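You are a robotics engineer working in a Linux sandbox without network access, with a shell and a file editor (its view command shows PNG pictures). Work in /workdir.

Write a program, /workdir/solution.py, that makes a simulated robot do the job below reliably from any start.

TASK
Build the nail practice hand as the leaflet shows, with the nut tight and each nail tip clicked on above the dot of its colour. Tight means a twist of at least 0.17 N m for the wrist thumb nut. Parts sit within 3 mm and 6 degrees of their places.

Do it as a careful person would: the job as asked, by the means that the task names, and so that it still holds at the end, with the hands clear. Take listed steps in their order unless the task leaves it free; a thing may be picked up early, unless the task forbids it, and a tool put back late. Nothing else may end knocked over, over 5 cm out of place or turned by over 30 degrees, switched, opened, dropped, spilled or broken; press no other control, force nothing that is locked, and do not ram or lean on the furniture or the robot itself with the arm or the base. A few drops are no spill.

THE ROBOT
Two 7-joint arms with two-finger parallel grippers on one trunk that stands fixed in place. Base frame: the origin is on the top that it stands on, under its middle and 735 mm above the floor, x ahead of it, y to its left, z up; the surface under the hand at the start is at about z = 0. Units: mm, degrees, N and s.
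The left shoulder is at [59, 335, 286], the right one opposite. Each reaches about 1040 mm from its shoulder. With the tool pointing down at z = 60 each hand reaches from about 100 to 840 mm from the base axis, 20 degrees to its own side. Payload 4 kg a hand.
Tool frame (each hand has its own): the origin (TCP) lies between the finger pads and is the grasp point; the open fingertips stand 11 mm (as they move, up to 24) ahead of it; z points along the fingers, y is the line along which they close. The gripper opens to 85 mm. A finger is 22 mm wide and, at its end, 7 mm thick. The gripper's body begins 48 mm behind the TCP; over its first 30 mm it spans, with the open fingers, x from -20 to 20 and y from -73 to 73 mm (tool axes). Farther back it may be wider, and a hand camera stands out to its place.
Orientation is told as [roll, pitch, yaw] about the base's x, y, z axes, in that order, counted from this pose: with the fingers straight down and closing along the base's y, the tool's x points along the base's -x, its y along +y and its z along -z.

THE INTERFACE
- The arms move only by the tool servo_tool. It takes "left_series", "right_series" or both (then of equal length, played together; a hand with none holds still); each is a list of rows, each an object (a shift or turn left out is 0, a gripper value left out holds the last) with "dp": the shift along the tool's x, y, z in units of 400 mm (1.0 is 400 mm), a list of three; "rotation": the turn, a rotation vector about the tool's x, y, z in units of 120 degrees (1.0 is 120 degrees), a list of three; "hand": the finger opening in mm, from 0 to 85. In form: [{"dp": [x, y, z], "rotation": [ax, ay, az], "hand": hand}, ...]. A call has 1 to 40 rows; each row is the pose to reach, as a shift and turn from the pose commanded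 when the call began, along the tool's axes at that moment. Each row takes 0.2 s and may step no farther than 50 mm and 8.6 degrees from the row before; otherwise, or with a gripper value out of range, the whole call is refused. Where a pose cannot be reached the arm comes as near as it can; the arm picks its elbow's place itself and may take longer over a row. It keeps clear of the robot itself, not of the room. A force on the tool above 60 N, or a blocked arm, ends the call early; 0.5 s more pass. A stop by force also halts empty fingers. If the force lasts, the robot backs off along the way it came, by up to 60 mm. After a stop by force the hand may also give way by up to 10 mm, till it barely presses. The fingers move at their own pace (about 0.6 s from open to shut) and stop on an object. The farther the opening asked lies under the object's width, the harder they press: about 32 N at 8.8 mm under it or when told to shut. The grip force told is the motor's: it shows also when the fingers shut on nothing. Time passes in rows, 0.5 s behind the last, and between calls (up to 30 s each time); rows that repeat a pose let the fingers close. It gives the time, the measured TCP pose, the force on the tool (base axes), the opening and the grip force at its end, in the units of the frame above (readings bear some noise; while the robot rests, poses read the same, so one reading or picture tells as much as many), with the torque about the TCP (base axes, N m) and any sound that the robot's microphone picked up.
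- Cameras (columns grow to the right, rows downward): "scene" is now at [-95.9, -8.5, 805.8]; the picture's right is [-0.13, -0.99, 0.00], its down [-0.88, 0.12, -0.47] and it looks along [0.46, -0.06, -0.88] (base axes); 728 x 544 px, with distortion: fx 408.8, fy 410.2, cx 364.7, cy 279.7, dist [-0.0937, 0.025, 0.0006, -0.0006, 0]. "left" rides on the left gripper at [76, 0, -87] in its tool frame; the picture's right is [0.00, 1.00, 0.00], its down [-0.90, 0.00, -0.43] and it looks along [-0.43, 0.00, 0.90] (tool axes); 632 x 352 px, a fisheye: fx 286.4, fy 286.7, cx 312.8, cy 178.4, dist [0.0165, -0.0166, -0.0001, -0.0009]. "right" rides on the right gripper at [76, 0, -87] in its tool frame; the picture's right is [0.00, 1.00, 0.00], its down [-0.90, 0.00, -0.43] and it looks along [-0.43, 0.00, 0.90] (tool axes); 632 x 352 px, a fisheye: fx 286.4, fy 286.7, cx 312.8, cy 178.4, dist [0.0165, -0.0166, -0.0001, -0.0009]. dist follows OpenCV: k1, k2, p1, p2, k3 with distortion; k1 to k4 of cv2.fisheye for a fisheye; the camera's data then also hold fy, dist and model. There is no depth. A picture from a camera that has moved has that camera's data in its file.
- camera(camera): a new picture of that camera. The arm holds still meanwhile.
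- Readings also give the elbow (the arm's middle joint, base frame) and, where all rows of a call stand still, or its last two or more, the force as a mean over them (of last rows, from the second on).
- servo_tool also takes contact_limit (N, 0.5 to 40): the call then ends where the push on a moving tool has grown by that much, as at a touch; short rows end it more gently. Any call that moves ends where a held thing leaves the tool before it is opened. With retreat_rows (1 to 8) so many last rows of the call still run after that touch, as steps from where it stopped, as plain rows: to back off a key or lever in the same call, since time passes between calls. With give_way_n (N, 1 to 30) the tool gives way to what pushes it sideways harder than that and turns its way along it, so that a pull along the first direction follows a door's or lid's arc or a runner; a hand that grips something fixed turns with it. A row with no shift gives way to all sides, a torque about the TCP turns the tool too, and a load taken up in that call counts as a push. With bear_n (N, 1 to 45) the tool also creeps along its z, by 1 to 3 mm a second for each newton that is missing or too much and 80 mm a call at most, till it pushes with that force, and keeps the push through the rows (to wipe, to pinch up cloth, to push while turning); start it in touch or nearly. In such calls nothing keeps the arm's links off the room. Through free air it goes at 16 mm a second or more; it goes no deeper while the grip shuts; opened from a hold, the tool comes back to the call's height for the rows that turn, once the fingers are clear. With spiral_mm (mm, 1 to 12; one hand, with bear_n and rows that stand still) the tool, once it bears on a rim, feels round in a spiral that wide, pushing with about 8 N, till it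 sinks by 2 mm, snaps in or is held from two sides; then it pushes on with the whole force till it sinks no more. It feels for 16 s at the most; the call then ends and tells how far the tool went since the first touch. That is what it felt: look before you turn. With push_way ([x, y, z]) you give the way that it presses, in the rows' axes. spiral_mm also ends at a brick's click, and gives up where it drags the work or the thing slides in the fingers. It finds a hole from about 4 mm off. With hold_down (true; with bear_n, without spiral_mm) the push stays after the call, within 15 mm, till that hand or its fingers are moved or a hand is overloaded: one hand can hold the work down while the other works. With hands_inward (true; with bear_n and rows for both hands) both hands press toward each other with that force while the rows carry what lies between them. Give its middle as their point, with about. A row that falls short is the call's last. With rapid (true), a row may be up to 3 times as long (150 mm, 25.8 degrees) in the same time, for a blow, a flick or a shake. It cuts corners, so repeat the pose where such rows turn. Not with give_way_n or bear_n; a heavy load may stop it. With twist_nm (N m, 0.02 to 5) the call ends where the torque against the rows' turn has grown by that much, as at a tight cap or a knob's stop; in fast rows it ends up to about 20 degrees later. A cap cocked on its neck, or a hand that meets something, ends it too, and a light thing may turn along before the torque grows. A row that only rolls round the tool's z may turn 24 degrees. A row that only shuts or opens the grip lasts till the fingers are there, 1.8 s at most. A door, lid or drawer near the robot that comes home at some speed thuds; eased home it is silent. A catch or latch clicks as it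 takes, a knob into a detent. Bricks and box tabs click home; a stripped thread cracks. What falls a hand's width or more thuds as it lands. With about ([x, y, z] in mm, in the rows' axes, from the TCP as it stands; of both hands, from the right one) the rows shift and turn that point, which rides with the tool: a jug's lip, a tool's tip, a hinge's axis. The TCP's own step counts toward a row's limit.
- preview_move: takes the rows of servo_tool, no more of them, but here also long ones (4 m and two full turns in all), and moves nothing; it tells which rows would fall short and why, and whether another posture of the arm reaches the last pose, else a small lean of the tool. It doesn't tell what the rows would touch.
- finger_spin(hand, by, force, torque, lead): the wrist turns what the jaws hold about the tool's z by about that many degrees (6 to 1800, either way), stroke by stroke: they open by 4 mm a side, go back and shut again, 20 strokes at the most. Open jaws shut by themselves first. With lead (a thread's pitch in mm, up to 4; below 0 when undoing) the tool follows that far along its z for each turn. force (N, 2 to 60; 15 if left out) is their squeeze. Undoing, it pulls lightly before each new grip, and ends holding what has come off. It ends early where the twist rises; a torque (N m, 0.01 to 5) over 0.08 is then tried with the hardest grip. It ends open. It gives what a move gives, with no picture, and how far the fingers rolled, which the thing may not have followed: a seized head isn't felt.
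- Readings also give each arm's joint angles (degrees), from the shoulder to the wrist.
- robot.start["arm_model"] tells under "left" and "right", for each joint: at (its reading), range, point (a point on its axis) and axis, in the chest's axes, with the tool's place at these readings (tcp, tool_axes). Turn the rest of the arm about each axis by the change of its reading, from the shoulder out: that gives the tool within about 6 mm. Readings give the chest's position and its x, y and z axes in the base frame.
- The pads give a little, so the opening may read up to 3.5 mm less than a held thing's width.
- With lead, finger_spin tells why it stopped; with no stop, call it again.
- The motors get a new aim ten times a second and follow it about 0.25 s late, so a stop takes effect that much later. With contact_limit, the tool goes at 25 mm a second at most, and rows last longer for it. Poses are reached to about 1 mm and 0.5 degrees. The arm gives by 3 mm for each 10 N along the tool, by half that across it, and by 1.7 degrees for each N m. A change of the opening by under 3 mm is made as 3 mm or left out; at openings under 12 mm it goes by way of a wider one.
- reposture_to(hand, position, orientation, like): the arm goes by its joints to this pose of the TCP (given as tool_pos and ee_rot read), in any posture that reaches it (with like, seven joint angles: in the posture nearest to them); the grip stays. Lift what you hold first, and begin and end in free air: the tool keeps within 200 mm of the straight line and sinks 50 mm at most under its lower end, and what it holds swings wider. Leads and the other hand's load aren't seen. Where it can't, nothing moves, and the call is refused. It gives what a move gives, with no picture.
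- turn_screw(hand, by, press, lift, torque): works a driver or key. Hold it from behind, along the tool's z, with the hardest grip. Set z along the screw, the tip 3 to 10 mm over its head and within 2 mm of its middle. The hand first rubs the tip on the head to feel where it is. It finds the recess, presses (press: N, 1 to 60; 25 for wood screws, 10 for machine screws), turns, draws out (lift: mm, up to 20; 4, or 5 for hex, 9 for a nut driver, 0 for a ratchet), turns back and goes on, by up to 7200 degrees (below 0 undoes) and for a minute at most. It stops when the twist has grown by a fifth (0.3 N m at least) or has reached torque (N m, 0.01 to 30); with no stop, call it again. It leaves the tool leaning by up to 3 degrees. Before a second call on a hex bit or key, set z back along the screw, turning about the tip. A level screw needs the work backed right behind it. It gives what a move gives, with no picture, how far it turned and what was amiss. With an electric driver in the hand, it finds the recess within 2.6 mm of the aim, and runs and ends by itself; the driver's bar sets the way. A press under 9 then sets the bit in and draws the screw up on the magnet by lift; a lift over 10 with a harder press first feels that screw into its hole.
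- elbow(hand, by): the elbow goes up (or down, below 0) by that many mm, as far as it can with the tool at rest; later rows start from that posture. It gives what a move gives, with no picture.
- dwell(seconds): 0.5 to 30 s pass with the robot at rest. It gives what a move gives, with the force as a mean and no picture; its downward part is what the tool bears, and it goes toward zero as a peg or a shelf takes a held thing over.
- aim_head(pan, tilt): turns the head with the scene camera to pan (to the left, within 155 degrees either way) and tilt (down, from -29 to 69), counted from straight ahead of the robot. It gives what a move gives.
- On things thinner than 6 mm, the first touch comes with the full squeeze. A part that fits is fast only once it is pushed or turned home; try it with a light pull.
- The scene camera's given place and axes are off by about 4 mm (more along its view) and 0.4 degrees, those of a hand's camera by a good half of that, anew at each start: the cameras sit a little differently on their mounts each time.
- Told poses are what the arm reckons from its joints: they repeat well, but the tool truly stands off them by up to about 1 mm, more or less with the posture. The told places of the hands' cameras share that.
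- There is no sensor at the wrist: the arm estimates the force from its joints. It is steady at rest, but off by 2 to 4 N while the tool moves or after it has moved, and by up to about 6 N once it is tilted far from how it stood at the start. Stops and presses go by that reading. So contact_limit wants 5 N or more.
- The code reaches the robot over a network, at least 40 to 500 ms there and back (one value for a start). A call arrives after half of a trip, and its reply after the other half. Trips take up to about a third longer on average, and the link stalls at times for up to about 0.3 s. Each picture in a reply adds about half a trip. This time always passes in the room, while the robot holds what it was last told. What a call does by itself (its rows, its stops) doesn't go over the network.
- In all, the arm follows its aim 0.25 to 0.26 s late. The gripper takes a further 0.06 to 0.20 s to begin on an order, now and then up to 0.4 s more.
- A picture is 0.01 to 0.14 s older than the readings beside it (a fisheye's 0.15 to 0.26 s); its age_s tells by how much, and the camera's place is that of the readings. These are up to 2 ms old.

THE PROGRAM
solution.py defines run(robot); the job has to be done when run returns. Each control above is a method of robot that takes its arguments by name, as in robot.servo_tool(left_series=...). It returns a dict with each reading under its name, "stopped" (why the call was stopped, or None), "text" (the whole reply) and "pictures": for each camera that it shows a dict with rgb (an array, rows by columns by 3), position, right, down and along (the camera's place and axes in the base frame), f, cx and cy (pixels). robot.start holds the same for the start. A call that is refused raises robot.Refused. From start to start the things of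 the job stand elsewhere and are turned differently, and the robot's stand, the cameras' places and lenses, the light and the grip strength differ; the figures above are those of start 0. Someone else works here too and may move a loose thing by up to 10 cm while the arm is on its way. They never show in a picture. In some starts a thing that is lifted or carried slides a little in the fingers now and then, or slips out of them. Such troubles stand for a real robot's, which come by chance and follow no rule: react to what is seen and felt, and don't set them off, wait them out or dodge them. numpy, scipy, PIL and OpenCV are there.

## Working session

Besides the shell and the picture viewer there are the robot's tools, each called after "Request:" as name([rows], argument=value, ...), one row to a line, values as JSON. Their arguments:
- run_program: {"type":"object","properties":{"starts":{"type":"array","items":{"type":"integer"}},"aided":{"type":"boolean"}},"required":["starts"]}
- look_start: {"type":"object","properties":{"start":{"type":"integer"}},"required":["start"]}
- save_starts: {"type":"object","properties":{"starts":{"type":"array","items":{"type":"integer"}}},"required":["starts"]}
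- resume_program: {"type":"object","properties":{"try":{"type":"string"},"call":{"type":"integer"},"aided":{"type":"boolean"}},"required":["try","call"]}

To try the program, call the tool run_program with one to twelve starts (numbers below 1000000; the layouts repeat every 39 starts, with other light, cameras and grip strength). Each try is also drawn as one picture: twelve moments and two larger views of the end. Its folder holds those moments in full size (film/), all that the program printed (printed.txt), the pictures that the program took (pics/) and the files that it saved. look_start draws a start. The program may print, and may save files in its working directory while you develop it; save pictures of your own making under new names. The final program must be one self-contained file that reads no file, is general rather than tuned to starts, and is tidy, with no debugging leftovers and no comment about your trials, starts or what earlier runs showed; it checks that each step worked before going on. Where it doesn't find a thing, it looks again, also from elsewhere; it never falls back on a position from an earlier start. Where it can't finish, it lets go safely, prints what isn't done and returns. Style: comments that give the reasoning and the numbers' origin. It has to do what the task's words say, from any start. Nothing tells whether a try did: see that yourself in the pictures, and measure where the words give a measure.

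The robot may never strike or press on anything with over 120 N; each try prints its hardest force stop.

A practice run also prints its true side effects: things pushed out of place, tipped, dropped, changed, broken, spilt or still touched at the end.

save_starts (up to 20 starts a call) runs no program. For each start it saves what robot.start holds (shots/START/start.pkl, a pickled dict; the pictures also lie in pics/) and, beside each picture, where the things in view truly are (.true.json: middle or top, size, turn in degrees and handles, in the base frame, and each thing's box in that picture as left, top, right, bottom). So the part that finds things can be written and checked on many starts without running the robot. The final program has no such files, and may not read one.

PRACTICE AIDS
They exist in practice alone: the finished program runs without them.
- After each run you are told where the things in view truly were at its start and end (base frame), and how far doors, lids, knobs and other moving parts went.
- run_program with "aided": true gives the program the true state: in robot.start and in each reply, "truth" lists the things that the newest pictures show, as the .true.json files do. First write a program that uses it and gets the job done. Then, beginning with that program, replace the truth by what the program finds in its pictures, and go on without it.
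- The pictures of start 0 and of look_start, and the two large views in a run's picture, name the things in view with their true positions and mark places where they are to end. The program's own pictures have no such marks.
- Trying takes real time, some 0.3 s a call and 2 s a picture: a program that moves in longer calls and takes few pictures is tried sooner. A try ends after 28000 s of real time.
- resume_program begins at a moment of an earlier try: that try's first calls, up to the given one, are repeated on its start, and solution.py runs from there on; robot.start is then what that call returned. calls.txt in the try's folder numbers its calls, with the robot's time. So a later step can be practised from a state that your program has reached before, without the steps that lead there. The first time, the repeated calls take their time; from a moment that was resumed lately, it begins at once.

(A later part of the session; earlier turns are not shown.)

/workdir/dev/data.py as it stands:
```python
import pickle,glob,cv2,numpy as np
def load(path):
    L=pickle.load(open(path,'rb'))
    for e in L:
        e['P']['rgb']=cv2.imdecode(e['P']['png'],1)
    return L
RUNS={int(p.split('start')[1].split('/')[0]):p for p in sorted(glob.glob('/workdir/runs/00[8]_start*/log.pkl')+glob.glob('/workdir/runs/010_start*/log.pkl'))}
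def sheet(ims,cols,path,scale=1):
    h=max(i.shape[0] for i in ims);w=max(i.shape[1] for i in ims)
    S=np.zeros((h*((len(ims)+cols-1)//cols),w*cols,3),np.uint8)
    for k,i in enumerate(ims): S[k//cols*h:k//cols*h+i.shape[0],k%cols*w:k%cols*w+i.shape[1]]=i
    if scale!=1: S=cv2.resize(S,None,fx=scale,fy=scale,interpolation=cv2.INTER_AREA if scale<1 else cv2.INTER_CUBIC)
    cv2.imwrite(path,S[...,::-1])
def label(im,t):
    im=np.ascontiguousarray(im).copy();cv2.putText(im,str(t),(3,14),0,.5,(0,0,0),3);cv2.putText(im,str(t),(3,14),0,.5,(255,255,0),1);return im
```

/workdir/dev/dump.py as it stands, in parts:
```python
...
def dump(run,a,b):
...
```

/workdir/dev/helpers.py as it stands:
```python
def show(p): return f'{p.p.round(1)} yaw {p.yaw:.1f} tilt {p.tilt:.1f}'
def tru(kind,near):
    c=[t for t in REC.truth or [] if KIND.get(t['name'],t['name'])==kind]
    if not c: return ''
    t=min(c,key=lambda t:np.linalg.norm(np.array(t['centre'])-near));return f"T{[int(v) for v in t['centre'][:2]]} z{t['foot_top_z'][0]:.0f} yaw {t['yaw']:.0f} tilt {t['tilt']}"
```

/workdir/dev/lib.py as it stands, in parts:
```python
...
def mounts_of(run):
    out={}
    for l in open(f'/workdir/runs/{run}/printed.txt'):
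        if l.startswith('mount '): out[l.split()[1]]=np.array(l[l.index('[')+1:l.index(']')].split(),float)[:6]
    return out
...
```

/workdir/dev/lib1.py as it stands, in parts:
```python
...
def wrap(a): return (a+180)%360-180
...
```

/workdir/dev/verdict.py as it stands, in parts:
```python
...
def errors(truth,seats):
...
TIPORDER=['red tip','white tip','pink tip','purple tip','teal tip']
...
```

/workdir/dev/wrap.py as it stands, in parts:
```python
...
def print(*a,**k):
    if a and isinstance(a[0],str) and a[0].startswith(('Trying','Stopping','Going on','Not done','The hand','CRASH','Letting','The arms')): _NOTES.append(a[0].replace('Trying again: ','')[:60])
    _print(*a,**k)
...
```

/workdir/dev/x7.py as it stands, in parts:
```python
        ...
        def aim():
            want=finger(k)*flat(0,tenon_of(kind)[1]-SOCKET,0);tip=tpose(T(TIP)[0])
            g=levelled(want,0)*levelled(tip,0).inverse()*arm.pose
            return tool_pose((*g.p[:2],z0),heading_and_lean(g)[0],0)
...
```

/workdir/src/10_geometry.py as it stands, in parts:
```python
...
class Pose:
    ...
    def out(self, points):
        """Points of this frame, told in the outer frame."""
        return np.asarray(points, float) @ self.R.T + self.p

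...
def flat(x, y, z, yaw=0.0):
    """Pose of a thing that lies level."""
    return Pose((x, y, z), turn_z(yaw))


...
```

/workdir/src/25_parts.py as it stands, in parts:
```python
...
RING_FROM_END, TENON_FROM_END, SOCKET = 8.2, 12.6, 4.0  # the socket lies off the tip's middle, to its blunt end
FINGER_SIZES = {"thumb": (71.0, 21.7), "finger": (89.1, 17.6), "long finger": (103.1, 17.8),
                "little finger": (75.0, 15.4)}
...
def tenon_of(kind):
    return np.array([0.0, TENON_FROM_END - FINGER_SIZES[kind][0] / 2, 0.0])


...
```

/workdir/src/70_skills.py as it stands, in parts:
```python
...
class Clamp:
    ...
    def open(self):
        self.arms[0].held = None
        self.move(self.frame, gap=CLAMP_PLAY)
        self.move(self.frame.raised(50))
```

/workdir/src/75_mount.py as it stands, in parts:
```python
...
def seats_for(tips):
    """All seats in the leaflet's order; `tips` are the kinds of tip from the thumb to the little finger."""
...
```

```bash
cd /workdir; cat dev/entry.py; echo ------; cat dev/x7.py; echo -----; cat mkx.sh; echo ----; cat dev/xl.sh; echo ---; cat dev/verdict.py
```

```text
from verdict import *
np.set_printoptions(precision=1,suppress=True,linewidth=200)
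seats=seats_for(TIPORDER);out=[]
for d in sorted(sum([glob.glob('/workdir/runs/'+p) for p in sys.argv[1:]],[])):
    if not os.path.exists(d+'/log.pkl'): continue
    L=pickle.load(open(d+'/log.pkl','rb'));prev={};pr=None
    for i,(n,kw,r) in enumerate(L):
        if not r.get('truth') or n!='servo_tool': continue
        e=errors(r['truth'],seats)
        for j in range(8,13):
            k=seats.index(seats[j].base)
            if all(x in y for x in (j,k) for y in (e,prev)) and 4<prev[j][2]<9 and e[j][2]<4 and np.linalg.norm(prev[k][:2])<3:
                ten=lambda f:f[:2]+(-tenon_of(seats[k].kind)[1]*np.radians(f[3]),0)
                ring=lambda f:f[:2]+(-ring_of(seats[k].kind)[1]*np.radians(f[3]),0)
                s='left' if 'left_series' in kw else 'right'
                rest=levelled(tpose([t for t in r['truth'] if t['name']=='practice hand rest'][0]),0);P=rest*seats[j].pose
                dF=(np.array(r[s+'_contact_force'])-pr[s+'_contact_force'])@P.R;dT=(np.array(r[s+'_tool_pos'])-pr[s+'_tool_pos'])@P.R
                out.append(dict(run=os.path.basename(d),i=i,k=k,mis=prev[j][:2]-ten(prev[k]),dyaw=wrap(prev[j][3]-prev[k][3]),z=e[j][2],ring=ring(e[k])-ring(prev[k]),ten=ten(e[k])-ten(prev[k]),tip=e[j][:2]-prev[j][:2],dF=dF,dT=dT,rows=len(kw[s+'_series']),depth=kw[s+'_series'][-1]['dp'][2]*400))
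        prev=e;pr=r
pickle.dump(out,open('/workdir/tmp/entry.pkl','wb'))
print(len(out),Counter(o['z'].round(1) for o in out))
for o in sorted(out,key=lambda o:-np.linalg.norm(o['ring']))[:16]: print(o['run'],o['i'],o['k'],'ring',o['ring'],'ten',o['ten'],'mis',o['mis'],round(o['dyaw']),'z',o['z'].round(1),'tip',o['tip'],'dF',o['dF'],'dT',o['dT'],round(o['depth'],1))
S=[o for o in out if o['z']<2]
for lo,hi in ((0,.6),(.6,1.1),(1.1,1.6),(1.6,2.1),(2.1,3),(3,9)):
    a=[o for o in S if lo<=np.linalg.norm(o['mis'])<hi];print(lo,hi,len(a),sum(np.linalg.norm(o['ring'])>3 for o in a),'unsunk',sum(lo<=np.linalg.norm(o['mis'])<hi and o['z']>2 for o in out))
print(np.mean([o['mis'] for o in S],0),np.std([o['mis'] for o in S],0))
------

def run(robot):
    cell=Cell(robot);arm=cell.arms[SIDE=='right'];seats=seats_for(['red tip','white tip','pink tip','purple tip','teal tip'])
    T=lambda name:[t for t in REC.truth if KIND.get(t['name'],t['name'])==name]
    rest=levelled(tpose(T('practice hand rest')[0]),0);rng=np.random.default_rng();res=[];t0=_tm.time()
    z0=arm.pose.p[2];hows=[str(h) for h in rng.permutation(HOWS)];dead=Counter()
    def finger(k): return tpose(min(T(seats[k].kind),key=lambda t:np.linalg.norm(np.array(t['centre'][:2])-(rest*seats[k].pose).p[:2])))
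    lost=lambda:cell.snaps or arm.opening<12 or _tm.time()-t0>LIMIT or not hows
    if globals().get('HOLD'):
        other=cell.other_than(arm);t=tool_pose((379,287,38),30,0)
        other.line(t.raised(200),opening=0);other.line(t.raised(10),rest=1);other.line(t.raised(-HOLD/3.3),step=3,rest=2,pressing=True);print('H',other.pose.p,other.force)
    for k in FINGERS:
        kind=seats[k].kind
        def aim():
            want=finger(k)*flat(0,tenon_of(kind)[1]-SOCKET,0);tip=tpose(T(TIP)[0])
            g=levelled(want,0)*levelled(tip,0).inverse()*arm.pose
            return tool_pose((*g.p[:2],z0),heading_and_lean(g)[0],0)
        arm.line(arm.pose.raised(14));arm.line(aim().raised(14),rest=1);arm.line(aim(),rest=1)
        n=0;levelled_at=0;f00=finger(k)
        while not lost() and sum(r[3]==k for r in res)<globals().get("EACH",999):
            if n==AGAIN: arm.line(arm.aim.raised(z0-arm.aim.p[2]),rest=1);arm.line(aim(),rest=2);print('T',T(TIP)[0]['tilt'])
            if n==AGAIN and T(TIP)[0]['tilt']>=2:
                arm.line(arm.aim.raised(z0-arm.aim.p[2]),rest=1);arm.line(aim(),rest=2);t=aim().shifted(.4*finger(k).R[:,1])
                arm.follow([t,t.raised(-3),t.raised(-6),t.raised(-6.5),t.raised(-6.5)],pressing=True)
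                if T(TIP)[0]['foot_top_z'][0]<38.5:
                    t=t.raised(-4.6);arm.follow([t]*2,pressing=True);arm.follow([t]*2,opening=18,pressing=True);arm.follow([t]*2,opening=0,pressing=True)
                print('L',T(TIP)[0]['tilt'],T(TIP)[0]['foot_top_z'],arm.opening);n=0
                f1=finger(k)
                if np.linalg.norm((f1.out(ring_of(kind))-f00.out(ring_of(kind)))[:2])>3: print('E level BAD');break
            if n%AGAIN==0:
                arm.line(levelled(arm.aim,z0) if 0 else arm.aim.raised(z0-arm.aim.p[2]),rest=1);arm.line(aim(),rest=2)
                tool=aim();f0=finger(k);miss=tool.shifted(5*f0.R[:,1])
                arm.follow([miss,miss,miss.raised(-2),miss.raised(-4)]+[miss.raised(-5)]*3,pressing=True);top=arm.pose.p[2]
                tool=tool.raised(top-z0);pivot=Pose((*f0.out(tenon_of(kind))[:2],38.5),f0.R)
            tilt0=T(TIP)[0]['tilt'];n=n%AGAIN+1;how=hows[len(res)%len(hows)];e=dict(turn=(0,0,0),zs=(3.5,3.5,1.4,-.8,-2.3,-2.3),y=0,x=(.3,1.3));e.update(ENTER[how])
            side=(-1)**len(res) if len(hows)%2 else rng.choice([-1,1]);off=np.array([side*rng.uniform(*e['x']),rng.normal(e['y'],.4),0]);turn=np.array(e['turn'],float)*(1,side,rng.choice([-1,1]))+(0,0,rng.normal(0,.7))
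            at=lambda z,s=1:pivot*flat(0,0,0).nudged(np.r_[off+z*UP,s*turn])*pivot.inverse()*tool
            rows=([arm.aim.raised(6)] if e.get('lift',1) else [at(3.5),at(3.5),at(1)]*(n==1))+[at(z) if np.isscalar(z) else at(*z) for z in e['zs']]
            if globals().get('STEPS'):
                trace=[]
                for name,part in [('up',[arm.aim.raised(6)]*2),('over',[at(3.5),at(3.5),at(1),at(1)])]+[(z,[at(z)]) for z in STEPS]:
                    F0=arm.force;arm.follow(part,pressing=True);f1=finger(k);tip=T(TIP)[0]
                    mv=[(f00.R.T@(f1.out(q)-f00.out(q)))[:2] for q in (ring_of(kind),tenon_of(kind))]
                    trace.append(f"S {name} z{arm.pose.p[2]-top:.1f} ring {mv[0]} ten {mv[1]} fz{f1.p[2]:.0f} d {(f0.R.T@part[-1].step_to(arm.pose)[:3])} F {arm.force@f0.R} tip t{tip['tilt']} y{wrap(tip['yaw']-f00.yaw):.0f}")
                if any(np.linalg.norm([float(v) for v in t.split('ring [')[1].split(']')[0].split()])>2.5 for t in trace): print('\n'.join(trace))
            elif 'high' in e:
                arm.follow([arm.aim.raised(20)]*2+[at(e['high'])]*2,pressing=True,rapid=True);f1=finger(k)
                if np.linalg.norm((f1.out(ring_of(kind))-f00.out(ring_of(kind)))[:2])>3: print('E',k,'exit BAD');_NOTES.append('exit');break
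                rows=[at(z) for z in e['zs']];arm.follow(rows,pressing=True,rapid=True)
            else: arm.follow(rows,pressing=True,rapid=True)
            f1=finger(k);tip=T(TIP)[0]
            ring=f00.R.T@(f1.out(ring_of(kind))-f00.out(ring_of(kind)));bad=bool(np.linalg.norm(ring[:2])>3)
            d=rows[-1].step_to(arm.pose);sunk=d[2]+(e['zs'][-1] if np.isscalar(e['zs'][-1]) else e['zs'][-1][0])
            res.append((how,sunk<-.6,bad,k))
            print('E',k,how,*[f'{v:.2f}' for v in (*off[:2],*turn,sunk,*ring[:2],*(f0.R.T@d[:3])[:2],tip['tilt'],arm.opening)],'BAD'*int(bad),'SNAP'*cell.snaps)
            if bad:
                dead[how]+=1
                if dead[how]>=MOST: hows.remove(how)
                break
        if lost(): break
    _NOTES.append(str({h:(sum(r[0]==h for r in res),int(sum(r[0]==h and r[1] for r in res)),sum(r[0]==h and r[2] for r in res)) for h in HOWS})+'SNAP'*cell.snaps)
FAST=(3.5,14,14,-1.8,-1.8)
ENTER={'now':{},'fast':dict(zs=FAST),'yaw4':dict(turn=(0,0,4)),'fastyaw4':dict(turn=(0,0,4),zs=FAST),
 'p-6':dict(turn=(-6,0,0)),'p+6':dict(turn=(6,0,0)),'y+':dict(y=1.4,x=(0,.8)),'y-':dict(y=-1.4,x=(0,.8)),'mid':dict(x=(0,.5))}
ENTER.update({'fasty-':dict(y=-1.3,x=(0,.8),zs=FAST),'yaw4y+':dict(y=.9,turn=(0,0,4)),'fasty+':dict(y=.8,x=(0,1.2),zs=FAST),'nowy+':dict(y=.8,x=(0,1.2))})
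AGAIN=12
ENTER.update({'edge':dict(x=(0,.9),y=.2,zs=(3,1,-.8,-.8,-.8,1,3,1,-.8,-.8,-.8)),'bottom':dict(x=(0,.3),y=.2,lift=0,zs=(-.7,-.7,-3,-3,-.7,-.7,-.7,-3,-3))})
ENTER.update({'p+3':dict(turn=(3,0,0),x=(.4,1.1)),'p-3':dict(turn=(-3,0,0),x=(.4,1.1)),'r+3':dict(turn=(0,3,0),x=(.4,1.1)),'r-3':dict(turn=(0,-3,0),x=(.4,1.1))})
ENTER.update({f'F{h}':dict(turn=(0,-3,0),x=(.4,1.1),high=h,zs=(-1.5,-1.5)) for h in (14,40)})
-----
#!/bin/bash
cd /workdir; echo "$2" > tmp/opts.py; ./build.sh src/[0-8]*.py dev/helpers.py dev/$1.py tmp/opts.py dev/wrap.py
----
#!/bin/bash
grep '^E' /workdir/runs/$1*/printed.txt | cut -c3- | awk '{print NR,$1,$2,$3,$4,$7,"z"$8,"ring",$9,$10,"d",$11,$12,"t"$13,$15}' | sed 's/\.00//g' | grep -B1 -E 'BAD|SNAP'
---
# history of each built part's true error against its seat (in the rest's frame): prints where it is over the limits
from lib import *
def errors(truth,seats):
    T=[t for t in truth if t['name']=='practice hand rest']
    if not T: return {}
    rest=levelled(tpose(T[0]),0);out={}
    for k,s in enumerate(seats):
        c=[t for t in truth if KIND.get(t['name'])==s.kind]
        if not c: continue
        want=rest*s.pose
        t=min(c,key=lambda t:np.linalg.norm(np.array(t['centre'][:2])-want.p[:2]))
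        d=want.step_to(tpose(t))
        if np.linalg.norm(d[:2])<25: out[k]=np.r_[want.R[:2,:2].T@d[:2],d[2],0 if s.kind=='nut' else d[5]]
    return out
TIPORDER=['red tip','white tip','pink tip','purple tip','teal tip']
if __name__=='__main__':
  for pat in sys.argv[1:]:
    for d in sorted(glob.glob('/workdir/runs/'+pat)):
        if not os.path.exists(d+'/log.pkl'): continue
        L=pickle.load(open(d+'/log.pkl','rb'));seats=seats_for(TIPORDER);last={}
        for i,(n,k,r) in enumerate(L):
            if r.get('truth') and r.get('pictures'): last.update(errors(r['truth'],seats))
        bad={f'{k}:{seats[k].kind}':e.round(1).tolist() for k,e in last.items() if np.linalg.norm(e[:3])>2.2 or abs(e[3])>4.5 or e[2]>0.9}
        print(os.path.basename(d),len(last),bad)
```

```bash
cd /workdir; cat dev/lib.py; echo -----; cat dev/helpers.py; echo ----; cat dev/wrap.py; echo ----; cat dev/xbase.py; sed -n 1,140p src/20_vision.py
```

```text
import sys,glob;sys.path.insert(0,'/workdir/dev')
for _f in sorted(glob.glob('/workdir/src/[0-8]*.py')): exec(compile(open(_f).read(),_f,'exec'))
from data import *
import pickle,os
def tpose(t): return flat(t['centre'][0],t['centre'][1],t['foot_top_z'][0],t['yaw'])
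def toolpose(e):
    s=e['cam'];r=e['read'];return Pose(r[s+'_tool_pos'],Rotation.from_euler('xyz',r[s+'_ee_rot'],degrees=True).as_matrix()@FINGERS_DOWN)
MOUNT=pickle.load(open('/workdir/tmp/mount.pkl','rb')) if os.path.exists('/workdir/tmp/mount.pkl') else {}
def pic(e,s=None):
    b=[] if e['cam']=='scene' else [(toolpose(e),jaw_solids(e['read'][e['cam']+'_opening']))]
    return Picture(e['P'],MOUNT.get((s,e['cam']),np.zeros(6)),b)
def crop(p,centre,half,zoom,edges=(),pose=None,pts=()):
    c=p.pixels(np.asarray(centre,float));h=half/p.scale_at(np.asarray(centre,float));z=zoom/(2*h)
    M=np.array([[z,0,zoom/2-z*c[0]],[0,z,zoom/2-z*c[1]]]);im=cv2.warpAffine(p.rgb,M,(zoom,zoom),flags=cv2.INTER_CUBIC).clip(0,255).astype(np.uint8)
    def dot(uv,col):
        for q in (uv*z+M[:,2]).reshape(-1,2): cv2.circle(im,tuple(int(v) for v in q*16),16,col,-1,cv2.LINE_AA,4)
    for e in edges:
        if e.picture is p:
            dot(p.pixels(pose.out(e.points)),(0,0,255));dot(e.found[e.weights>.3],(0,200,0))
    for q in pts: dot(p.pixels(q),(255,0,255))
    return im
def loadlog(run):
    L=pickle.load(open(f'/workdir/runs/{run}/log.pkl','rb'))
    for n,k,r in L:
        for P in (r.get('pictures') or {}).values(): P['rgb']=cv2.imdecode(P['png'],1)
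    return L
def logpics(L,mounts=None):
    out=[];read=L[0][2]
    for i,(n,k,r) in enumerate(L):
        if 'left_tool_pos' in r: read=r
        if n=='camera' and 'pictures' in r:
            cam=k['camera'];e={'cam':cam,'read':read,'P':r['pictures'][cam]}
            b=[] if cam=='scene' else [(toolpose(e),jaw_solids(read[cam+'_opening']))]
            out.append((i,cam,Picture(e['P'],(mounts or {}).get(cam,np.zeros(6)),b),r.get('truth'),read))
    return out
def mounts_of(run):
    out={}
    for l in open(f'/workdir/runs/{run}/printed.txt'):
        if l.startswith('mount '): out[l.split()[1]]=np.array(l[l.index('[')+1:l.index(']')].split(),float)[:6]
    return out
KIND={'palm piece':'palm','hand back piece':'back','wrist thumb nut':'nut','practice thumb':'thumb','practice finger':'finger','practice long finger':'long finger','practice little finger':'little finger',**{c+' nail tip':c+' tip' for c in('red','pink','purple','teal','white')}}
-----
def show(p): return f'{p.p.round(1)} yaw {p.yaw:.1f} tilt {p.tilt:.1f}'
def tru(kind,near):
    c=[t for t in REC.truth or [] if KIND.get(t['name'],t['name'])==kind]
    if not c: return ''
    t=min(c,key=lambda t:np.linalg.norm(np.array(t['centre'])-near));return f"T{[int(v) for v in t['centre'][:2]]} z{t['foot_top_z'][0]:.0f} yaw {t['yaw']:.0f} tilt {t['tilt']}"
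----


# ---- dev wrapper: records every call ----
import pickle as _pk, time as _tm, traceback as _tb
KIND={'palm piece':'palm','hand back piece':'back','wrist thumb nut':'nut','practice thumb':'thumb','practice finger':'finger','practice long finger':'long finger','practice little finger':'little finger',**{c+' nail tip':c+' tip' for c in('red','pink','purple','teal','white')}}
def tpose(t): return flat(t['centre'][0],t['centre'][1],t['foot_top_z'][0],t['yaw'])
_NOTES=[];_print=print
def print(*a,**k):
    if a and isinstance(a[0],str) and a[0].startswith(('Trying','Stopping','Going on','Not done','The hand','CRASH','Letting','The arms')): _NOTES.append(a[0].replace('Trying again: ','')[:60])
    _print(*a,**k)
class _Rec:
    def __init__(s,robot):
        s.r=robot;s.start=robot.start;s.Refused=robot.Refused;s.log=[];s.truth=robot.start.get('truth');s.keep('start',{},robot.start)
    def keep(s,name,kw,r):
        r=dict(r)
        if r.get('pictures'): r['pictures']={c:{**{k:v for k,v in P.items() if k!='rgb'},'png':cv2.imencode('.jpg',P['rgb'],[cv2.IMWRITE_JPEG_QUALITY,globals().get('QUALITY',98),cv2.IMWRITE_JPEG_SAMPLING_FACTOR,cv2.IMWRITE_JPEG_SAMPLING_FACTOR_444])[1]} for c,P in r['pictures'].items()}
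        if r.get('truth'): s.truth=r['truth']
        s.log.append((name,kw,r))
    def __getattr__(s,name):
        def f(**kw):
            if len(s.log)>globals().get('CAP',1300): raise KeyboardInterrupt("dev cap")
            try: r=getattr(s.r,name)(**kw)
            except s.Refused as e:
                s.log.append((name,kw,{'refused':str(e)}));print('REFUSED',name,e);raise
            s.keep(name,kw,r)
            extra=[l for l in r['text'].split('\n') if not l.startswith(('t:','left_','right_','chest','head pan','truth','left joints allow','right joints allow')) and 'stops so far' not in l and 'hardest press' not in l]
            if extra and name!='camera': print(f'  [{len(s.log)-1}]',name,' / '.join(extra)[:400])
            return r
        return f
_run=run
def run(robot):
    global REC
    REC=rec=_Rec(robot);t0=_tm.time();np.set_printoptions(precision=1,suppress=True,linewidth=160)
    try: _run(rec)
    except BaseException: print(_tb.format_exc()[-600:])
    finally:
        print('.'+' '*2600+'.');print(' | '.join(_NOTES)[-500:])
        print('calls',len(rec.log),'real',round(_tm.time()-t0),'cpu',round(_tm.process_time()),'t',[r['t'] for _,_,r in rec.log if 't' in r][-1]);_pk.dump(rec.log,open('log.pkl','wb'))
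----
def show(p): return f'{p.p.round(1)} yaw {p.yaw:.1f} tilt {p.tilt:.1f}'
def tru(kind,near):
    c=[t for t in REC.truth if KIND.get(t['name'],t['name'])==kind]
    if not c: return None
    t=min(c,key=lambda t:np.linalg.norm(np.array(t['centre'])-near));return t['centre'],t['yaw'],t['tilt'],t['foot_top_z']
def two_views(cell,arm,hover,points,opening=None):
    heading=toward(heading_and_lean(hover)[0])
    over=points.mean(0)+heading*max(((points-points.mean(0))@heading).max()-18,0)
    pictures=[]
    for share in (1.0,0.5):
        above=hover.shifted(share*(over-hover.out(CAMERA_ON_TOOL))*(1,1,0))
        if np.isfinite(arm.discomfort(above,opening or arm.opening)):
            cell.go(arm,above,opening);pictures.append(cell.photo(arm));break
    cell.go(arm,hover,opening)
    return pictures+[cell.photo(arm)]
def setup(robot):
    cell=Cell(robot)
    for arm in cell.arms: arm.park()
    r=robot.camera(camera='scene');T=r['truth']+robot.start['truth']
    first=lambda n:[tpose(t) for t in T if t['name']==n][0]
    cell.leaflet=first('practice hand leaflet');cell.rest=first('practice hand rest')
    cell.trays=find_trays(Picture(r['pictures']['scene']),cell.rest)
    for t in T:
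        if t['name'] in KIND and all(np.linalg.norm(p.pose.p-tpose(t).p)>3 for p in cell.loose): cell.loose.append(Part(KIND[t['name']],tpose(t)))
    cell.mark_bounds()
    return cell


# --------------------------------------------------------------------------
# Seeing: pictures, and fitting a known shape to the edges in them
# --------------------------------------------------------------------------
OWN = (0, 0, 0)  # as a tint: whatever tells the piece's own colour from its surroundings
ANY = (1, 1, 1)  # as a tint: any change from the surroundings, for a white thing on white with shaded sides


class Solid:
    """A convex piece of a thing, given by points; a flat one is a mark on a face (a hole, a dot).

    `tint` holds the weights of red, green and blue whose sum rises on stepping into its outline;
    pieces of one tint merge into one outline. Without a tint it only hides what lies behind it.
    """

    def __init__(self, points, tint=None, weight=1.0):
        self.points, self.tint, self.weight = np.array(points, float), tint, weight
        self.planes = None
        if np.ptp(self.points[:, 2]) > 0:
            hull = ConvexHull(self.points)
            self.points, self.planes = self.points[hull.vertices], np.unique(hull.equations.round(6), axis=0)
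        self.low, self.high = self.points.min(0), self.points.max(0)

    def distance(self, points):
        """Below zero inside; rather too small off the corners."""
        return (points @ self.planes[:, :3].T + self.planes[:, 3]).max(1)

    def rim(self, eye, spacing):
        """Points along the outline as seen from `eye`, and the outline's outward normals in space."""
        rays = self.points - eye
        axis = rays.mean(0) / np.linalg.norm(rays.mean(0))
        across = np.cross(axis, np.eye(3)[np.argmin(np.abs(axis))])
        seen = (rays @ np.stack([across, np.cross(axis, across)], 1)) / (rays @ axis)[:, None]
        corners = self.points[cv2.convexHull(np.float32(1000 * seen), returnPoints=False)[:, 0]]
        sides = np.roll(corners, -1, 0) - corners
        normals = np.cross(sides, corners - eye)
        lengths = np.linalg.norm(normals, axis=1)
        normals /= lengths[:, None] + 1e-9
        normals *= np.sign(np.sum(normals * (corners - self.points.mean(0))))
        ends = np.cumsum(lengths) / np.linalg.norm(rays.mean(0))
        count = max(int(ends[-1] / spacing), 12)
        along = (np.arange(count) + 0.5) * ends[-1] / count
        k = np.searchsorted(ends, along)
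        share = 1 - (ends[k] - along) / np.diff(ends, prepend=0)[k]
        return corners[k] + share[:, None] * sides[k], normals[k]

    def crossed(self, eye, points, behind=False, margin=0.0):
        """Whether it lies between the eye and each point; with `behind`, anywhere on that line of sight."""
        if self.planes is None:
            return np.zeros(len(points), bool)
        height = self.planes[:, :3] @ eye + self.planes[:, 3] - margin
        slope = (points - eye) @ self.planes[:, :3].T
        cuts = -height / np.where(np.abs(slope) < 1e-9, 1e-9, slope)
        enters = np.where(slope < 0, cuts, 0).max(1)
        leaves = np.where(slope >= 0, cuts, np.inf).min(1)
        return (enters < leaves) & (behind | (enters < 1 - (1.0 + 2 * margin) / np.linalg.norm(points - eye, axis=1)))


def circle(x, y, z, radius, count=24):
    return np.array([(x, y, z) + radius * toward(angle) for angle in np.arange(count) * 360 / count])


def prism(outline, bottom, top):
    return np.array([(x, y, z) for x, y, *_ in outline for z in (bottom, top)])


def oblong(x, y, width, length, corner=0.0):
    """Outline of a rectangle with rounded corners."""
    arcs = np.array([toward(angle)[:2] for angle in range(9, 360, 18)])
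    return (x, y) + corner * arcs + np.sign(arcs) * (width / 2 - corner, length / 2 - corner)


def jaw_solids(opening):
    """The jaws as the hand camera sees them, in the tool frame."""
    tip, inner = fingertip_reach(opening), opening / 2
    pad = [(x, inner + y, tip - z) for x in (-11, 11) for y, z in ((0, 0), (7.5, 0), (0, 39), (13, 39))]
    link = [(x, y, z) for x in (-19, 19) for y, z in
            ((inner + 2, tip - 40), (inner + 30, tip - 48), (8, -85), (70, -85))]
    return [Solid(np.array(points) * (1, side, 1)) for points in (pad, link) for side in (1, -1)]


class Picture:
    """A picture with its camera. `blinds` are (pose, solids) of things known to block the view."""

    def __init__(self, data, mount=np.zeros(6), blinds=()):
        self.rgb, self.blinds = np.float32(data["rgb"]), list(blinds)
        self.focal, self.centre = np.array([data["f"], data["fy"]]), np.array([data["cx"], data["cy"]])
        self.bend, self.fisheye = np.array(data["dist"]), data["model"] == "fisheye"
        axes = Rotation.from_matrix(np.array([data["right"], data["down"], data["along"]]).T)
        self.told = Pose(data["position"], axes.as_matrix())
        self.remount(mount)

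    def remount(self, mount):
        self.camera = self.told * flat(0, 0, 0).nudged(mount)

    def behind(self, blinds):
        """The same picture with more things in the way."""
        twin = copy.copy(self)
        twin.blinds = self.blinds + list(blinds)
        return twin

    def without(self, solids):
        """The same picture, for looking at a thing that is among its blinds."""
        twin = copy.copy(self)
        twin.blinds = [blind for blind in self.blinds if blind[1] is not solids]
        return twin

    def pixels(self, points):
        q = self.camera.into(points)
        off_axis = np.hypot(q[..., 0], q[..., 1]) + 1e-9
        angle = np.minimum(np.arctan2(off_axis, q[..., 2]), 1.3)
        if self.fisheye:
            radius = angle * np.polyval(np.r_[self.bend[::-1], 1], angle ** 2)
        else:  # the tangential terms shift by under a pixel and are left out
            radius = np.tan(angle) * np.polyval(np.r_[self.bend[[4, 1, 0]], 1], np.minimum(np.tan(angle) ** 2, 2))
        return q[..., :2] * (radius / off_axis)[..., None] * self.focal + self.centre

    def colours(self, pixels):
        """Colours at a two-dimensional array of pixel places."""
        return cv2.remap(self.rgb, np.float32(pixels), None, cv2.INTER_LINEAR, borderMode=cv2.BORDER_REPLICATE)

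    def frames(self, pixels, margin=3):
        inside = ((pixels > margin) & (pixels < np.array(self.rgb.shape[1::-1]) - 1 - margin)).all(-1)
        if self.fisheye:  # black beyond the lens's circle
            inside &= np.linalg.norm(pixels - self.centre, axis=-1) < 308 - margin
        return inside

    def shows(self, points, margin=1.5):
        clear = self.frames(self.pixels(points))
        for pose, solids in self.blinds:
            for solid in solids:
                clear &= ~solid.crossed(pose.into(self.camera.p), pose.into(points), margin=margin)
        return clear

    def scale_at(self, point):
        """Millimetres a pixel."""
        return np.linalg.norm(point - self.camera.p) / self.focal[0]
```

```bash
cd /workdir; grep -A32 '== white tip' runs/037_start44/printed.txt | cut -c1-220; sed -n 140,280p src/20_vision.py
```

```text
== white tip 438
-- slide white tip [('left', [12.0, 0.0])] [ 296.6 -200.4    4.6] yaw 12.2 tilt 0.0 438
  stock [('white tip', [273.0, -186.0], 0.91)] dropped []
  ways 0.702 0.246
  located white tip [ 273.2 -185.6    3.9] yaw 13.5 tilt 0.0 0.97 1.00 0.27 T[273, -186] z4 yaw 13 tilt 0
  colour {'white tip': 0.7}
  pressed [-0.2 -0.9 -0.5 -0.   0.1  0. ] [-0.9  1.   2.9]
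  slid [ 23.4 -14.8   0.    0.    0.   -1.3] [-2.1  2.5  5. ]
  stock [('teal tip', [316.0, -164.0], 0.97), ('purple tip', [306.0, -96.0], 0.97), ('pink tip', [312.0, -6.0], 0.9), ('white tip', [294.0, -198.0], 0.9)] dropped []
  now [ 296.6 -200.4    3.9] yaw 12.2 tilt 0.0 T[294, -198] z4 yaw 13 tilt 0
-- mount white tip [('left', [-77.0, 0.0])] None 452
  stock [('teal tip', [316.0, -164.0], 0.98), ('white tip', [294.0, -198.0], 0.89)] dropped []
  ways 0.635 0.251
  located white tip [ 294.1 -198.     4.6] yaw 12.7 tilt 0.0 0.95 1.00 0.32 T[294, -198] z4 yaw 13 tilt 0
  colour {'white tip': 0.7}
  at grip [-0.2 -0.7  0.2  0.   0.   0.1] [-0.6 -0.6  0.8]
  ground -0.3 [ 0.7 -1.9  3. ] 4.6
  gripped 14.1 28.6 [-0.4 -0.1  0.   0.   0.  -0.9] 0.72
  rest [292.3 206.6   0.5] yaw -84.0 tilt 0.0 0.95 0.66 T[292, 206] z0 yaw -84 tilt 0
  base finger [ 0.6 -0.   0.2 -0.   0.   0.9] 0.89 0.50 T[264, 175] z26 yaw -62 tilt 0 [263.6 175.4  26.7] yaw -62.2 tilt 0.0
  in hand [-3.5  0.2 -0. ] [-0.  -0.   0.1] 0.57 0.50 0.58 [227.7 157.5  70.1] yaw -63.1 tilt 0.3 T[228, 158] z70 yaw -62 tilt 0
  in hand [-3.7  0.3  0. ] [-0.1 -0.2  0.9] 0.59 0.52 0.55 [227.6 157.6  70.1] yaw -62.3 tilt 0.2 T[228, 158] z70 yaw -62 tilt 0
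  touch [ 0.4  0.3  2.3 -0.2 -0.3  0.1] [-0.7  0.3  4. ] 0
  touch [ 0.1 -0.1  0.5  0.1  0.1  0. ] [-0.7  1.1  4.5] 0
  [477] servo_tool heard: snap
  push [235.7 160.5  61.1] [ 0.4  0.8 12.7] 1
  rest [292.1 206.4   0.8] yaw -84.1 tilt 0.0 0.96 0.68 T[292, 206] z0 yaw -84 tilt 0
  sits white tip [-0.1 -1.   1.9  0.  -0.  -4.1] 0.67 1.00 T[232, 158] z37 yaw -62 tilt 0 wanted [230.7 159.1  37.3] yaw -63.2 tilt 0.0 True
== pink tip 482
-- mount pink tip [('right', [-53.0, 0.0])] None 482
  stock [('pink tip', [313.0, -7.0], 0.87)] dropped []
  ways 0.369 0.195
  located pink tip [312.5  -7.1   4.1] yaw -142.7 tilt 0.0 0.83 1.00 0.46 T[312, -7] z4 yaw -144 tilt 0

class TopView:
    """A picture laid out on a level square: x along the columns, y along the rows."""

    def __init__(self, picture, centre, size, step):
        self.step, self.corner = step, np.array(centre, float) - (size / 2, size / 2, 0)
        count = int(size / step) + 1
        pixels = picture.pixels(self.place(np.stack(np.meshgrid(np.arange(count), np.arange(count)), -1)))
        self.rgb = picture.colours(pixels)
        coarse = np.arange(0, count + 5, 6)  # hidden parts are found on a coarser grid, to save time
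        places = self.place(np.stack(np.meshgrid(coarse, coarse), -1))
        shown = picture.shows(places.reshape(-1, 3)).reshape(places.shape[:2])
        self.shown = np.kron(shown, np.ones((6, 6), bool))[3:count + 3, 3:count + 3] & picture.frames(pixels)

    def place(self, cells):
        cells = np.asarray(cells, float)
        return self.corner + self.step * np.concatenate([cells, 0 * cells[..., :1]], -1)

    def cell(self, points):
        return (np.asarray(points)[..., :2] - self.corner[:2]) / self.step

    def blurred(self, image, width):
        return cv2.GaussianBlur(np.float32(image), (0, 0), width / self.step)


@dataclass
class Edges:
    """Points of a shape's outline and the edges found next to them in one picture."""
    picture: Picture
    points: np.ndarray  # in the shape's frame
    found: np.ndarray  # pixels
    normals: np.ndarray  # outward, in the picture
    weights: np.ndarray  # 0 where there is no edge
    pieces: np.ndarray  # which solid each point belongs to
    hidden: int  # how many more points are out of sight

    def misses(self, pose):
        return np.sum((self.picture.pixels(pose.out(self.points)) - self.found) * self.normals, 1)


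def find_edges(picture, solids, pose, reach):
    """Look up to `reach` pixels to both sides of the outline for a step in each piece's tint."""
    eye, scale = pose.into(picture.camera.p), picture.scale_at(pose.p)
    points, outward, pieces = [np.zeros((0, 3))], [np.zeros((0, 3))], []
    for k, solid in enumerate(solids):
        edge_on = solid.high[2] - solid.low[2] < 1 and abs(eye[2] - solid.low[2]) < 0.3 * np.linalg.norm(eye)
        if solid.tint is not None and not edge_on:
            rim, normals = solid.rim(eye, max(3 * scale, np.ptp(solid.points) / 25))
            free = np.ones(len(rim), bool)
            for other in solids:
                if other is not solid:
                    merges = other.tint == solid.tint
                    free &= ~other.crossed(eye, rim + merges * scale * normals, behind=merges)
            points.append(rim[free])
            outward.append(normals[free])
            pieces += [k] * free.sum()
    points, outward, pieces = np.vstack(points), np.vstack(outward), np.array(pieces, int)
    shown = picture.shows(pose.out(points), margin=1.0 + scale)
    points, outward, pieces = points[shown], outward[shown], pieces[shown]
    if len(points) < 6:
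        return None
    pixels = picture.pixels(pose.out(points))
    normals = picture.pixels(pose.out(points + 0.1 * outward)) - pixels
    normals /= np.linalg.norm(normals, axis=1, keepdims=True)
    offsets = np.arange(-round(reach) - 2, round(reach) + 2.1, 0.5)
    lines = pixels[:, None] + offsets[:, None] * normals[:, None]
    sideways = normals[:, None, ::-1] * (1, -1)
    colours = sum(picture.colours(lines + k * sideways) for k in (-1, 0, 1)) / 3
    tints = np.array([solids[k].tint for k in pieces], float)
    for k in set(pieces):
        if solids[k].tint == OWN:
            its = pieces == k
            inner = picture.pixels(pose.out((points[its] + solids[k].points.mean(0)) / 2))
            contrast = np.median(picture.colours(inner[None])[0], 0) - colours[its, -3:].mean(1)
            contrast -= 0.94 * contrast.mean(1, keepdims=True)  # shade changes brightness more than hue
            tints[its] = contrast / (np.linalg.norm(contrast, axis=1, keepdims=True) + 0.5)
    signal = np.einsum("nsc,nc->ns", colours, tints)
    if solids[0].tint == ANY:
        change = colours - colours[:, -3:].mean(1, keepdims=True)
        change -= 0.85 * change.mean(2, keepdims=True)
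        signal = 200 * np.log1p(np.linalg.norm(change, axis=2) / 30)
    fall = -2 * ndimage.gaussian_filter1d(signal, 1.5, order=1, mode="nearest")
    peaks = (fall >= np.roll(fall, 1, 1)) & (fall > np.roll(fall, -1, 1)) & (np.abs(offsets) <= reach + 1)
    liking = np.where(peaks, fall, 0) * np.exp(-0.5 * (offsets / reach) ** 2)
    k, n = np.clip(liking.argmax(1), 1, len(offsets) - 2), np.arange(len(points))
    before, peak, after = fall[n, k - 1], fall[n, k], fall[n, k + 1]
    place = offsets[k] + 0.25 * (after - before) / np.maximum(2 * peak - before - after, 1e-3)
    # Tints are scaled so that grain makes steps of about 1 a pixel, and clear edges 5 or more.
    weights = np.clip((peak - 1.5) / 4, 0, 1) * peaks[n, k] * [solids[k].weight for k in pieces]
    return Edges(picture, points, pixels + place[:, None] * normals, normals, weights, pieces, int((~shown).sum()))


@dataclass
class Fit:
    pose: Pose
    match: float = 0.0  # share of the visible outline that lies on an edge, 0 to 1
    seen: float = 0.0  # share of the outline that is visible
    scatter: float = 1.0  # of the edges about the outline, in pixels
    edges: list = field(default_factory=list)


def fit(pictures, solids, guess, spread, reach=4.0, axes=np.eye(3)):
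    """Shift and turn a shape until its outline lies on the edges of the pictures.

    `spread` tells how far it may be from the guess (3 shifts and 3 turns, along `axes`);
    `reach` (mm) how far from the outline edges are looked for at first.
    """
    # Bright colours bleed outward by up to a pixel, so each tint's outline may also swell as a whole.
    tints = sorted({solid.tint for solid in solids if solid.tint is not None})
    spread = np.r_[np.maximum(spread, 1e-3), [0.25] * len(tints)]

    def moved(step):
        return guess.nudged(np.r_[axes @ step[:3], axes @ step[3:6]])

    step = np.zeros(len(spread))
    for share in (1.0, 1.0, 0.6, 0.3, 0.0, 0.0):
        reaches = [max(share * reach / picture.scale_at(guess.p), 2.0) for picture in pictures]
        sets = [find_edges(picture, solids, moved(step), r) for picture, r in zip(pictures, reaches)]
        sets = [edges for edges in sets if edges]
        if not sets:
            return Fit(guess)
        weights = np.concatenate([edges.weights for edges in sets])
        pieces = [solids[k] for edges in sets for k in edges.pieces]
        swells = np.array([6 + tints.index(piece.tint) for piece in pieces])

        def misses(step):
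            pose = moved(step)
            return np.concatenate([edges.misses(pose) for edges in sets]) + step[swells]

        miss = misses(step)
        slopes = np.stack([misses(step + 0.05 * e) - miss for e in np.eye(len(step))], 1) / 0.05
        for _ in range(3):  # Gauss-Newton; an edge far from the others' consensus counts less and less
            trust = weights / (1 + (miss / (0.5 * max(reaches))) ** 2) ** 2
            step = step - np.linalg.solve((slopes.T * trust) @ slopes + np.diag(spread ** -2.0),
                                          (slopes.T * trust) @ miss + step / spread ** 2)
            miss = misses(step)
    return Fit(moved(step), match=weights @ np.exp(-0.5 * miss ** 2) / sum(piece.weight for piece in pieces),
               seen=len(pieces) / (len(pieces) + sum(edges.hidden for edges in sets)),
               scatter=np.sqrt((weights @ np.minimum(miss ** 2, 0.5) + 0.5) / (weights.sum() + 1)), edges=sets)
```

```bash
cd /workdir/dev; export OMP_NUM_THREADS=1 OPENBLAS_NUM_THREADS=1; cat > _b.py <<'E'
from lib import *
np.set_printoptions(precision=2,suppress=True,linewidth=200)
num=lambda s:np.array(re.findall(r'-?\d+\.?\d*',s),float)
R=[]
for d in sorted(glob.glob('/workdir/runs/03[167]*')):
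    L=open(d+'/printed.txt').read().split('\n');head=None
    for i,l in enumerate(L):
        if l.startswith('-- mount') and 'tip' in l: head=num(l.split('[(')[1].split(')')[0]);side=l.split("'")[1];kind=l.split()[2]
        if l.startswith('  base') and 'finger' in l.split('[')[0]+'finger'*('thumb' in l):
            nx=[x for x in L[i+1:i+8] if not x.startswith('  [')]
            if not(nx[0].startswith('  in hand') and nx[2].startswith('  touch')) or 'T[' not in l or 'T[' not in nx[0]: continue
            fk=l.split('[')[0][7:].strip();v=num(l.split('[',1)[1]);T=v[8:13];E=v[13:18]
            tf=flat(*T[:4]);ef=flat(*E[:4]);q=tenon_of(fk)
            ea=tf.R.T@(ef.out(q)-tf.out(q))
            a,b=num(nx[0]),num(nx[1]);w=b if b[6]>a[6]+.12 else a
            eb=tf.R.T@(w[9:12]-w[14:17])
            t=num(nx[2])
            pk=[x for x in L[max(i-30,0):i] if x.startswith('  located')][-1];pv=num(pk)
            cam=np.sign(np.cos(np.radians(head[0]-(pv[3]+90))))
            R.append(dict(run=d[-11:],kind=kind,fk=fk,cam=cam,lean=head[1],ea=ea,eb=eb,touch=t[2],creep=w[0],match=w[6],yaw=wrap(E[3]-T[3]),tyaw=wrap(w[12]-w[17]),dz=v[2],side=side))
pickle.dump(R,open('/workdir/tmp/aim.pkl','wb'))
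g=lambda S,k:np.array([r[k] for r in S])
for name,f in [('all',lambda r:1)]+[(f'cam{c} lean{l}',lambda r,c=c,l=l:r['cam']==c and r['lean']==l) for c in(1,-1) for l in (0,10,-10,20,-20)]+[(k,lambda r,k=k:r['fk']==k) for k in FINGER_SIZES]+[(k,lambda r,k=k:r['kind']==k) for k in 'red white pink purple teal'.split()]:
    S=[r for r in R if f(r)]
    if S: print(name,len(S),'seat',g(S,'ea').mean(0),g(S,'ea').std(0),'hand',g(S,'eb').mean(0),g(S,'eb').std(0),'touch',g(S,'touch').mean().round(2),g(S,'touch').std().round(2),'creep',g(S,'creep').mean().round(1),g(S,'creep').std().round(1))
E
python3 _b.py
```

```text
all 152 seat [ 0.04 -0.59  0.48] [0.62 0.92 0.33] hand [ 0.1   0.03 -0.03] [0.6  0.91 0.6 ] touch 2.42 0.6 creep -0.1 1.0
cam1 lean0 100 seat [ 0.08 -0.62  0.56] [0.59 0.64 0.32] hand [ 0.13  0.11 -0.07] [0.56 0.95 0.57] touch 2.31 0.52 creep 0.0 0.8
cam1 lean10 1 seat [-0.1 -1.6  0.1] [0. 0. 0.] hand [ 0.48 -0.72 -0.1 ] [0. 0. 0.] touch 2.8 0.0 creep 0.4 0.0
cam1 lean-10 8 seat [-0.06 -1.16  0.33] [0.78 1.4  0.13] hand [0.07 0.03 0.31] [0.75 0.82 0.26] touch 2.81 0.37 creep -0.1 0.4
cam1 lean20 3 seat [-0.03 -0.85  0.23] [0.59 0.66 0.17] hand [-0.19 -0.83 -0.1 ] [0.76 0.69 0.85] touch 2.6 0.42 creep 0.4 0.4
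cam1 lean-20 8 seat [ 0.11 -0.85  0.11] [0.6  2.06 0.33] hand [ 0.09  0.12 -0.09] [0.72 0.77 0.59] touch 2.49 0.78 creep -0.2 0.9
cam-1 lean0 28 seat [-0.05 -0.34  0.41] [0.72 0.63 0.3 ] hand [ 0.06 -0.15 -0.04] [0.61 0.85 0.69] touch 2.57 0.73 creep -0.6 1.3
cam-1 lean10 2 seat [ 0.15 -0.42  0.35] [0.13 0.53 0.25] hand [-0.38 -0.33  0.25] [0.53 0.16 0.15] touch 2.7 0.1 creep -0.1 0.6
cam-1 lean20 2 seat [-0.19  1.73  0.2 ] [0.15 2.11 0.  ] hand [-0.07 -0.07  0.8 ] [0.65 0.33 0.3 ] touch 3.55 0.15 creep -0.4 0.0
thumb 30 seat [ 0.03 -0.57  0.74] [0.63 0.62 0.32] hand [ 0.07 -0.09 -0.16] [0.62 0.85 0.55] touch 2.09 0.6 creep 0.0 0.6
finger 60 seat [ 0.06 -0.74  0.46] [0.62 0.67 0.31] hand [ 0.1  -0.03 -0.03] [0.57 0.84 0.63] touch 2.45 0.61 creep -0.1 1.3
long finger 29 seat [-0.03 -0.58  0.37] [0.51 0.72 0.24] hand [ 0.11 -0.04 -0.16] [0.57 0.89 0.61] touch 2.48 0.58 creep -0.2 0.7
little finger 33 seat [ 0.08 -0.33  0.39] [0.7  1.48 0.32] hand [0.1  0.3  0.22] [0.67 1.04 0.49] touch 2.62 0.47 creep -0.2 0.6
red 30 seat [ 0.03 -0.57  0.74] [0.63 0.62 0.32] hand [ 0.07 -0.09 -0.16] [0.62 0.85 0.55] touch 2.09 0.6 creep 0.0 0.6
white 31 seat [ 0.18 -0.8   0.47] [0.58 0.68 0.31] hand [ 0.13 -0.07 -0.12] [0.53 0.88 0.65] touch 2.43 0.57 creep -0.2 1.4
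pink 29 seat [-0.03 -0.58  0.37] [0.51 0.72 0.24] hand [ 0.11 -0.04 -0.16] [0.57 0.89 0.61] touch 2.48 0.58 creep -0.2 0.7
purple 29 seat [-0.07 -0.67  0.44] [0.63 0.66 0.32] hand [0.06 0.01 0.06] [0.61 0.8  0.6 ] touch 2.47 0.64 creep 0.1 1.2
teal 33 seat [ 0.08 -0.33  0.39] [0.7  1.48 0.32] hand [0.1  0.3  0.22] [0.67 1.04 0.49] touch 2.62 0.47 creep -0.2 0.6
```

```bash
cd /workdir/dev; export OMP_NUM_THREADS=1 OPENBLAS_NUM_THREADS=1; cat > tipaim.py <<'E'
# collects, for each tip entry of the runs, the three pictures (grip, over, hover) with truth -> tmp/tipaim.pkl
from verdict import *
seats=seats_for(TIPORDER);out=[];fin=[]
for d in sorted(sum([glob.glob('/workdir/runs/'+p) for p in sys.argv[1:]],[])):
    if not os.path.exists(d+'/log.pkl'): continue
    run=os.path.basename(d);L=pickle.load(open(d+'/log.pkl','rb'));M=mounts_of(run);read=L[0][2];cams=[];last={}
    for i,(n,kw,r) in enumerate(L):
        if 'left_tool_pos' in r: read=r
        if r.get('truth') and r.get('pictures'): last.update(errors(r['truth'],seats))
        if n=='camera' and kw['camera']!='scene':
            s=kw['camera'];cams.append(dict(i=i,cam=s,read={k:v for k,v in read.items() if k not in('pictures','truth','text')},P=r['pictures'][s],truth=r['truth']))
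            e=errors(r['truth'],seats)
            for j in range(8,13):
                if j in e and 20<e[j][2]<45 and np.linalg.norm(e[j][:2])<9 and 13<read[s+'_opening']<15:
                    k=seats.index(seats[j].base)
                    if k in e and np.linalg.norm(e[k][:2])<2.5 and abs(wrap(e[j][3]))<20: out.append(dict(run=run,j=j,k=k,mount=M[s],pics=cams[-3:],after=[{q:v for q,v in x[2].items() if q not in('pictures','text')} for x in L[i+1:i+6]]))
    for j in range(8,13):
        k=seats.index(seats[j].base)
        if j in last and k in last and np.linalg.norm(last[k][:2])<2.5: f=last[k];fin.append(np.r_[k,last[j][:2]-f[:2]-(-(tenon_of(seats[k].kind)[1]-SOCKET)*np.radians(f[3]),0),f[:2],f[3]])
pickle.dump(out,open('/workdir/tmp/tipaim.pkl','wb'));print(len(out));fin=np.array(fin);np.set_printoptions(precision=2,suppress=True)
for k in range(1,6): a=fin[fin[:,0]==k,1:];print(seats[k].kind,len(a),a.mean(0),a.std(0))
E
python3 tipaim.py '031*' '036*' '037*'
cat > _b.py <<'E'
from lib import *
D=pickle.load(open('/workdir/tmp/tipaim.pkl','rb'));ims=[]
for o in D[::13][:12]:
    e=o['pics'][-1];im=cv2.imdecode(e['P']['png'],1)[:,:,::-1]
    ims.append(cv2.resize(im[60:260,213:413],(330,330),interpolation=cv2.INTER_CUBIC))
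cv2.imwrite('/workdir/tmp/a.png',np.vstack([np.hstack(ims[k:k+4]) for k in (0,4,8)]))
E
python3 _b.py
```

```text
147
little finger 26 [-0.04 -0.38 -0.34  0.49  0.25] [0.39 0.41 0.81 0.53 0.99]
finger 27 [ 0.   -0.36  0.23  0.69  0.91] [0.56 0.42 0.69 0.88 1.76]
thumb 30 [-0.04 -0.56  0.42  0.95  0.3 ] [0.42 0.41 0.75 0.61 0.87]
finger 28 [ 0.05 -0.51 -0.29  0.99 -0.04] [0.44 0.4  0.78 0.67 0.83]
long finger 29 [-0.08 -0.49 -0.23  1.06  0.13] [0.53 0.38 0.71 0.67 0.76]
```

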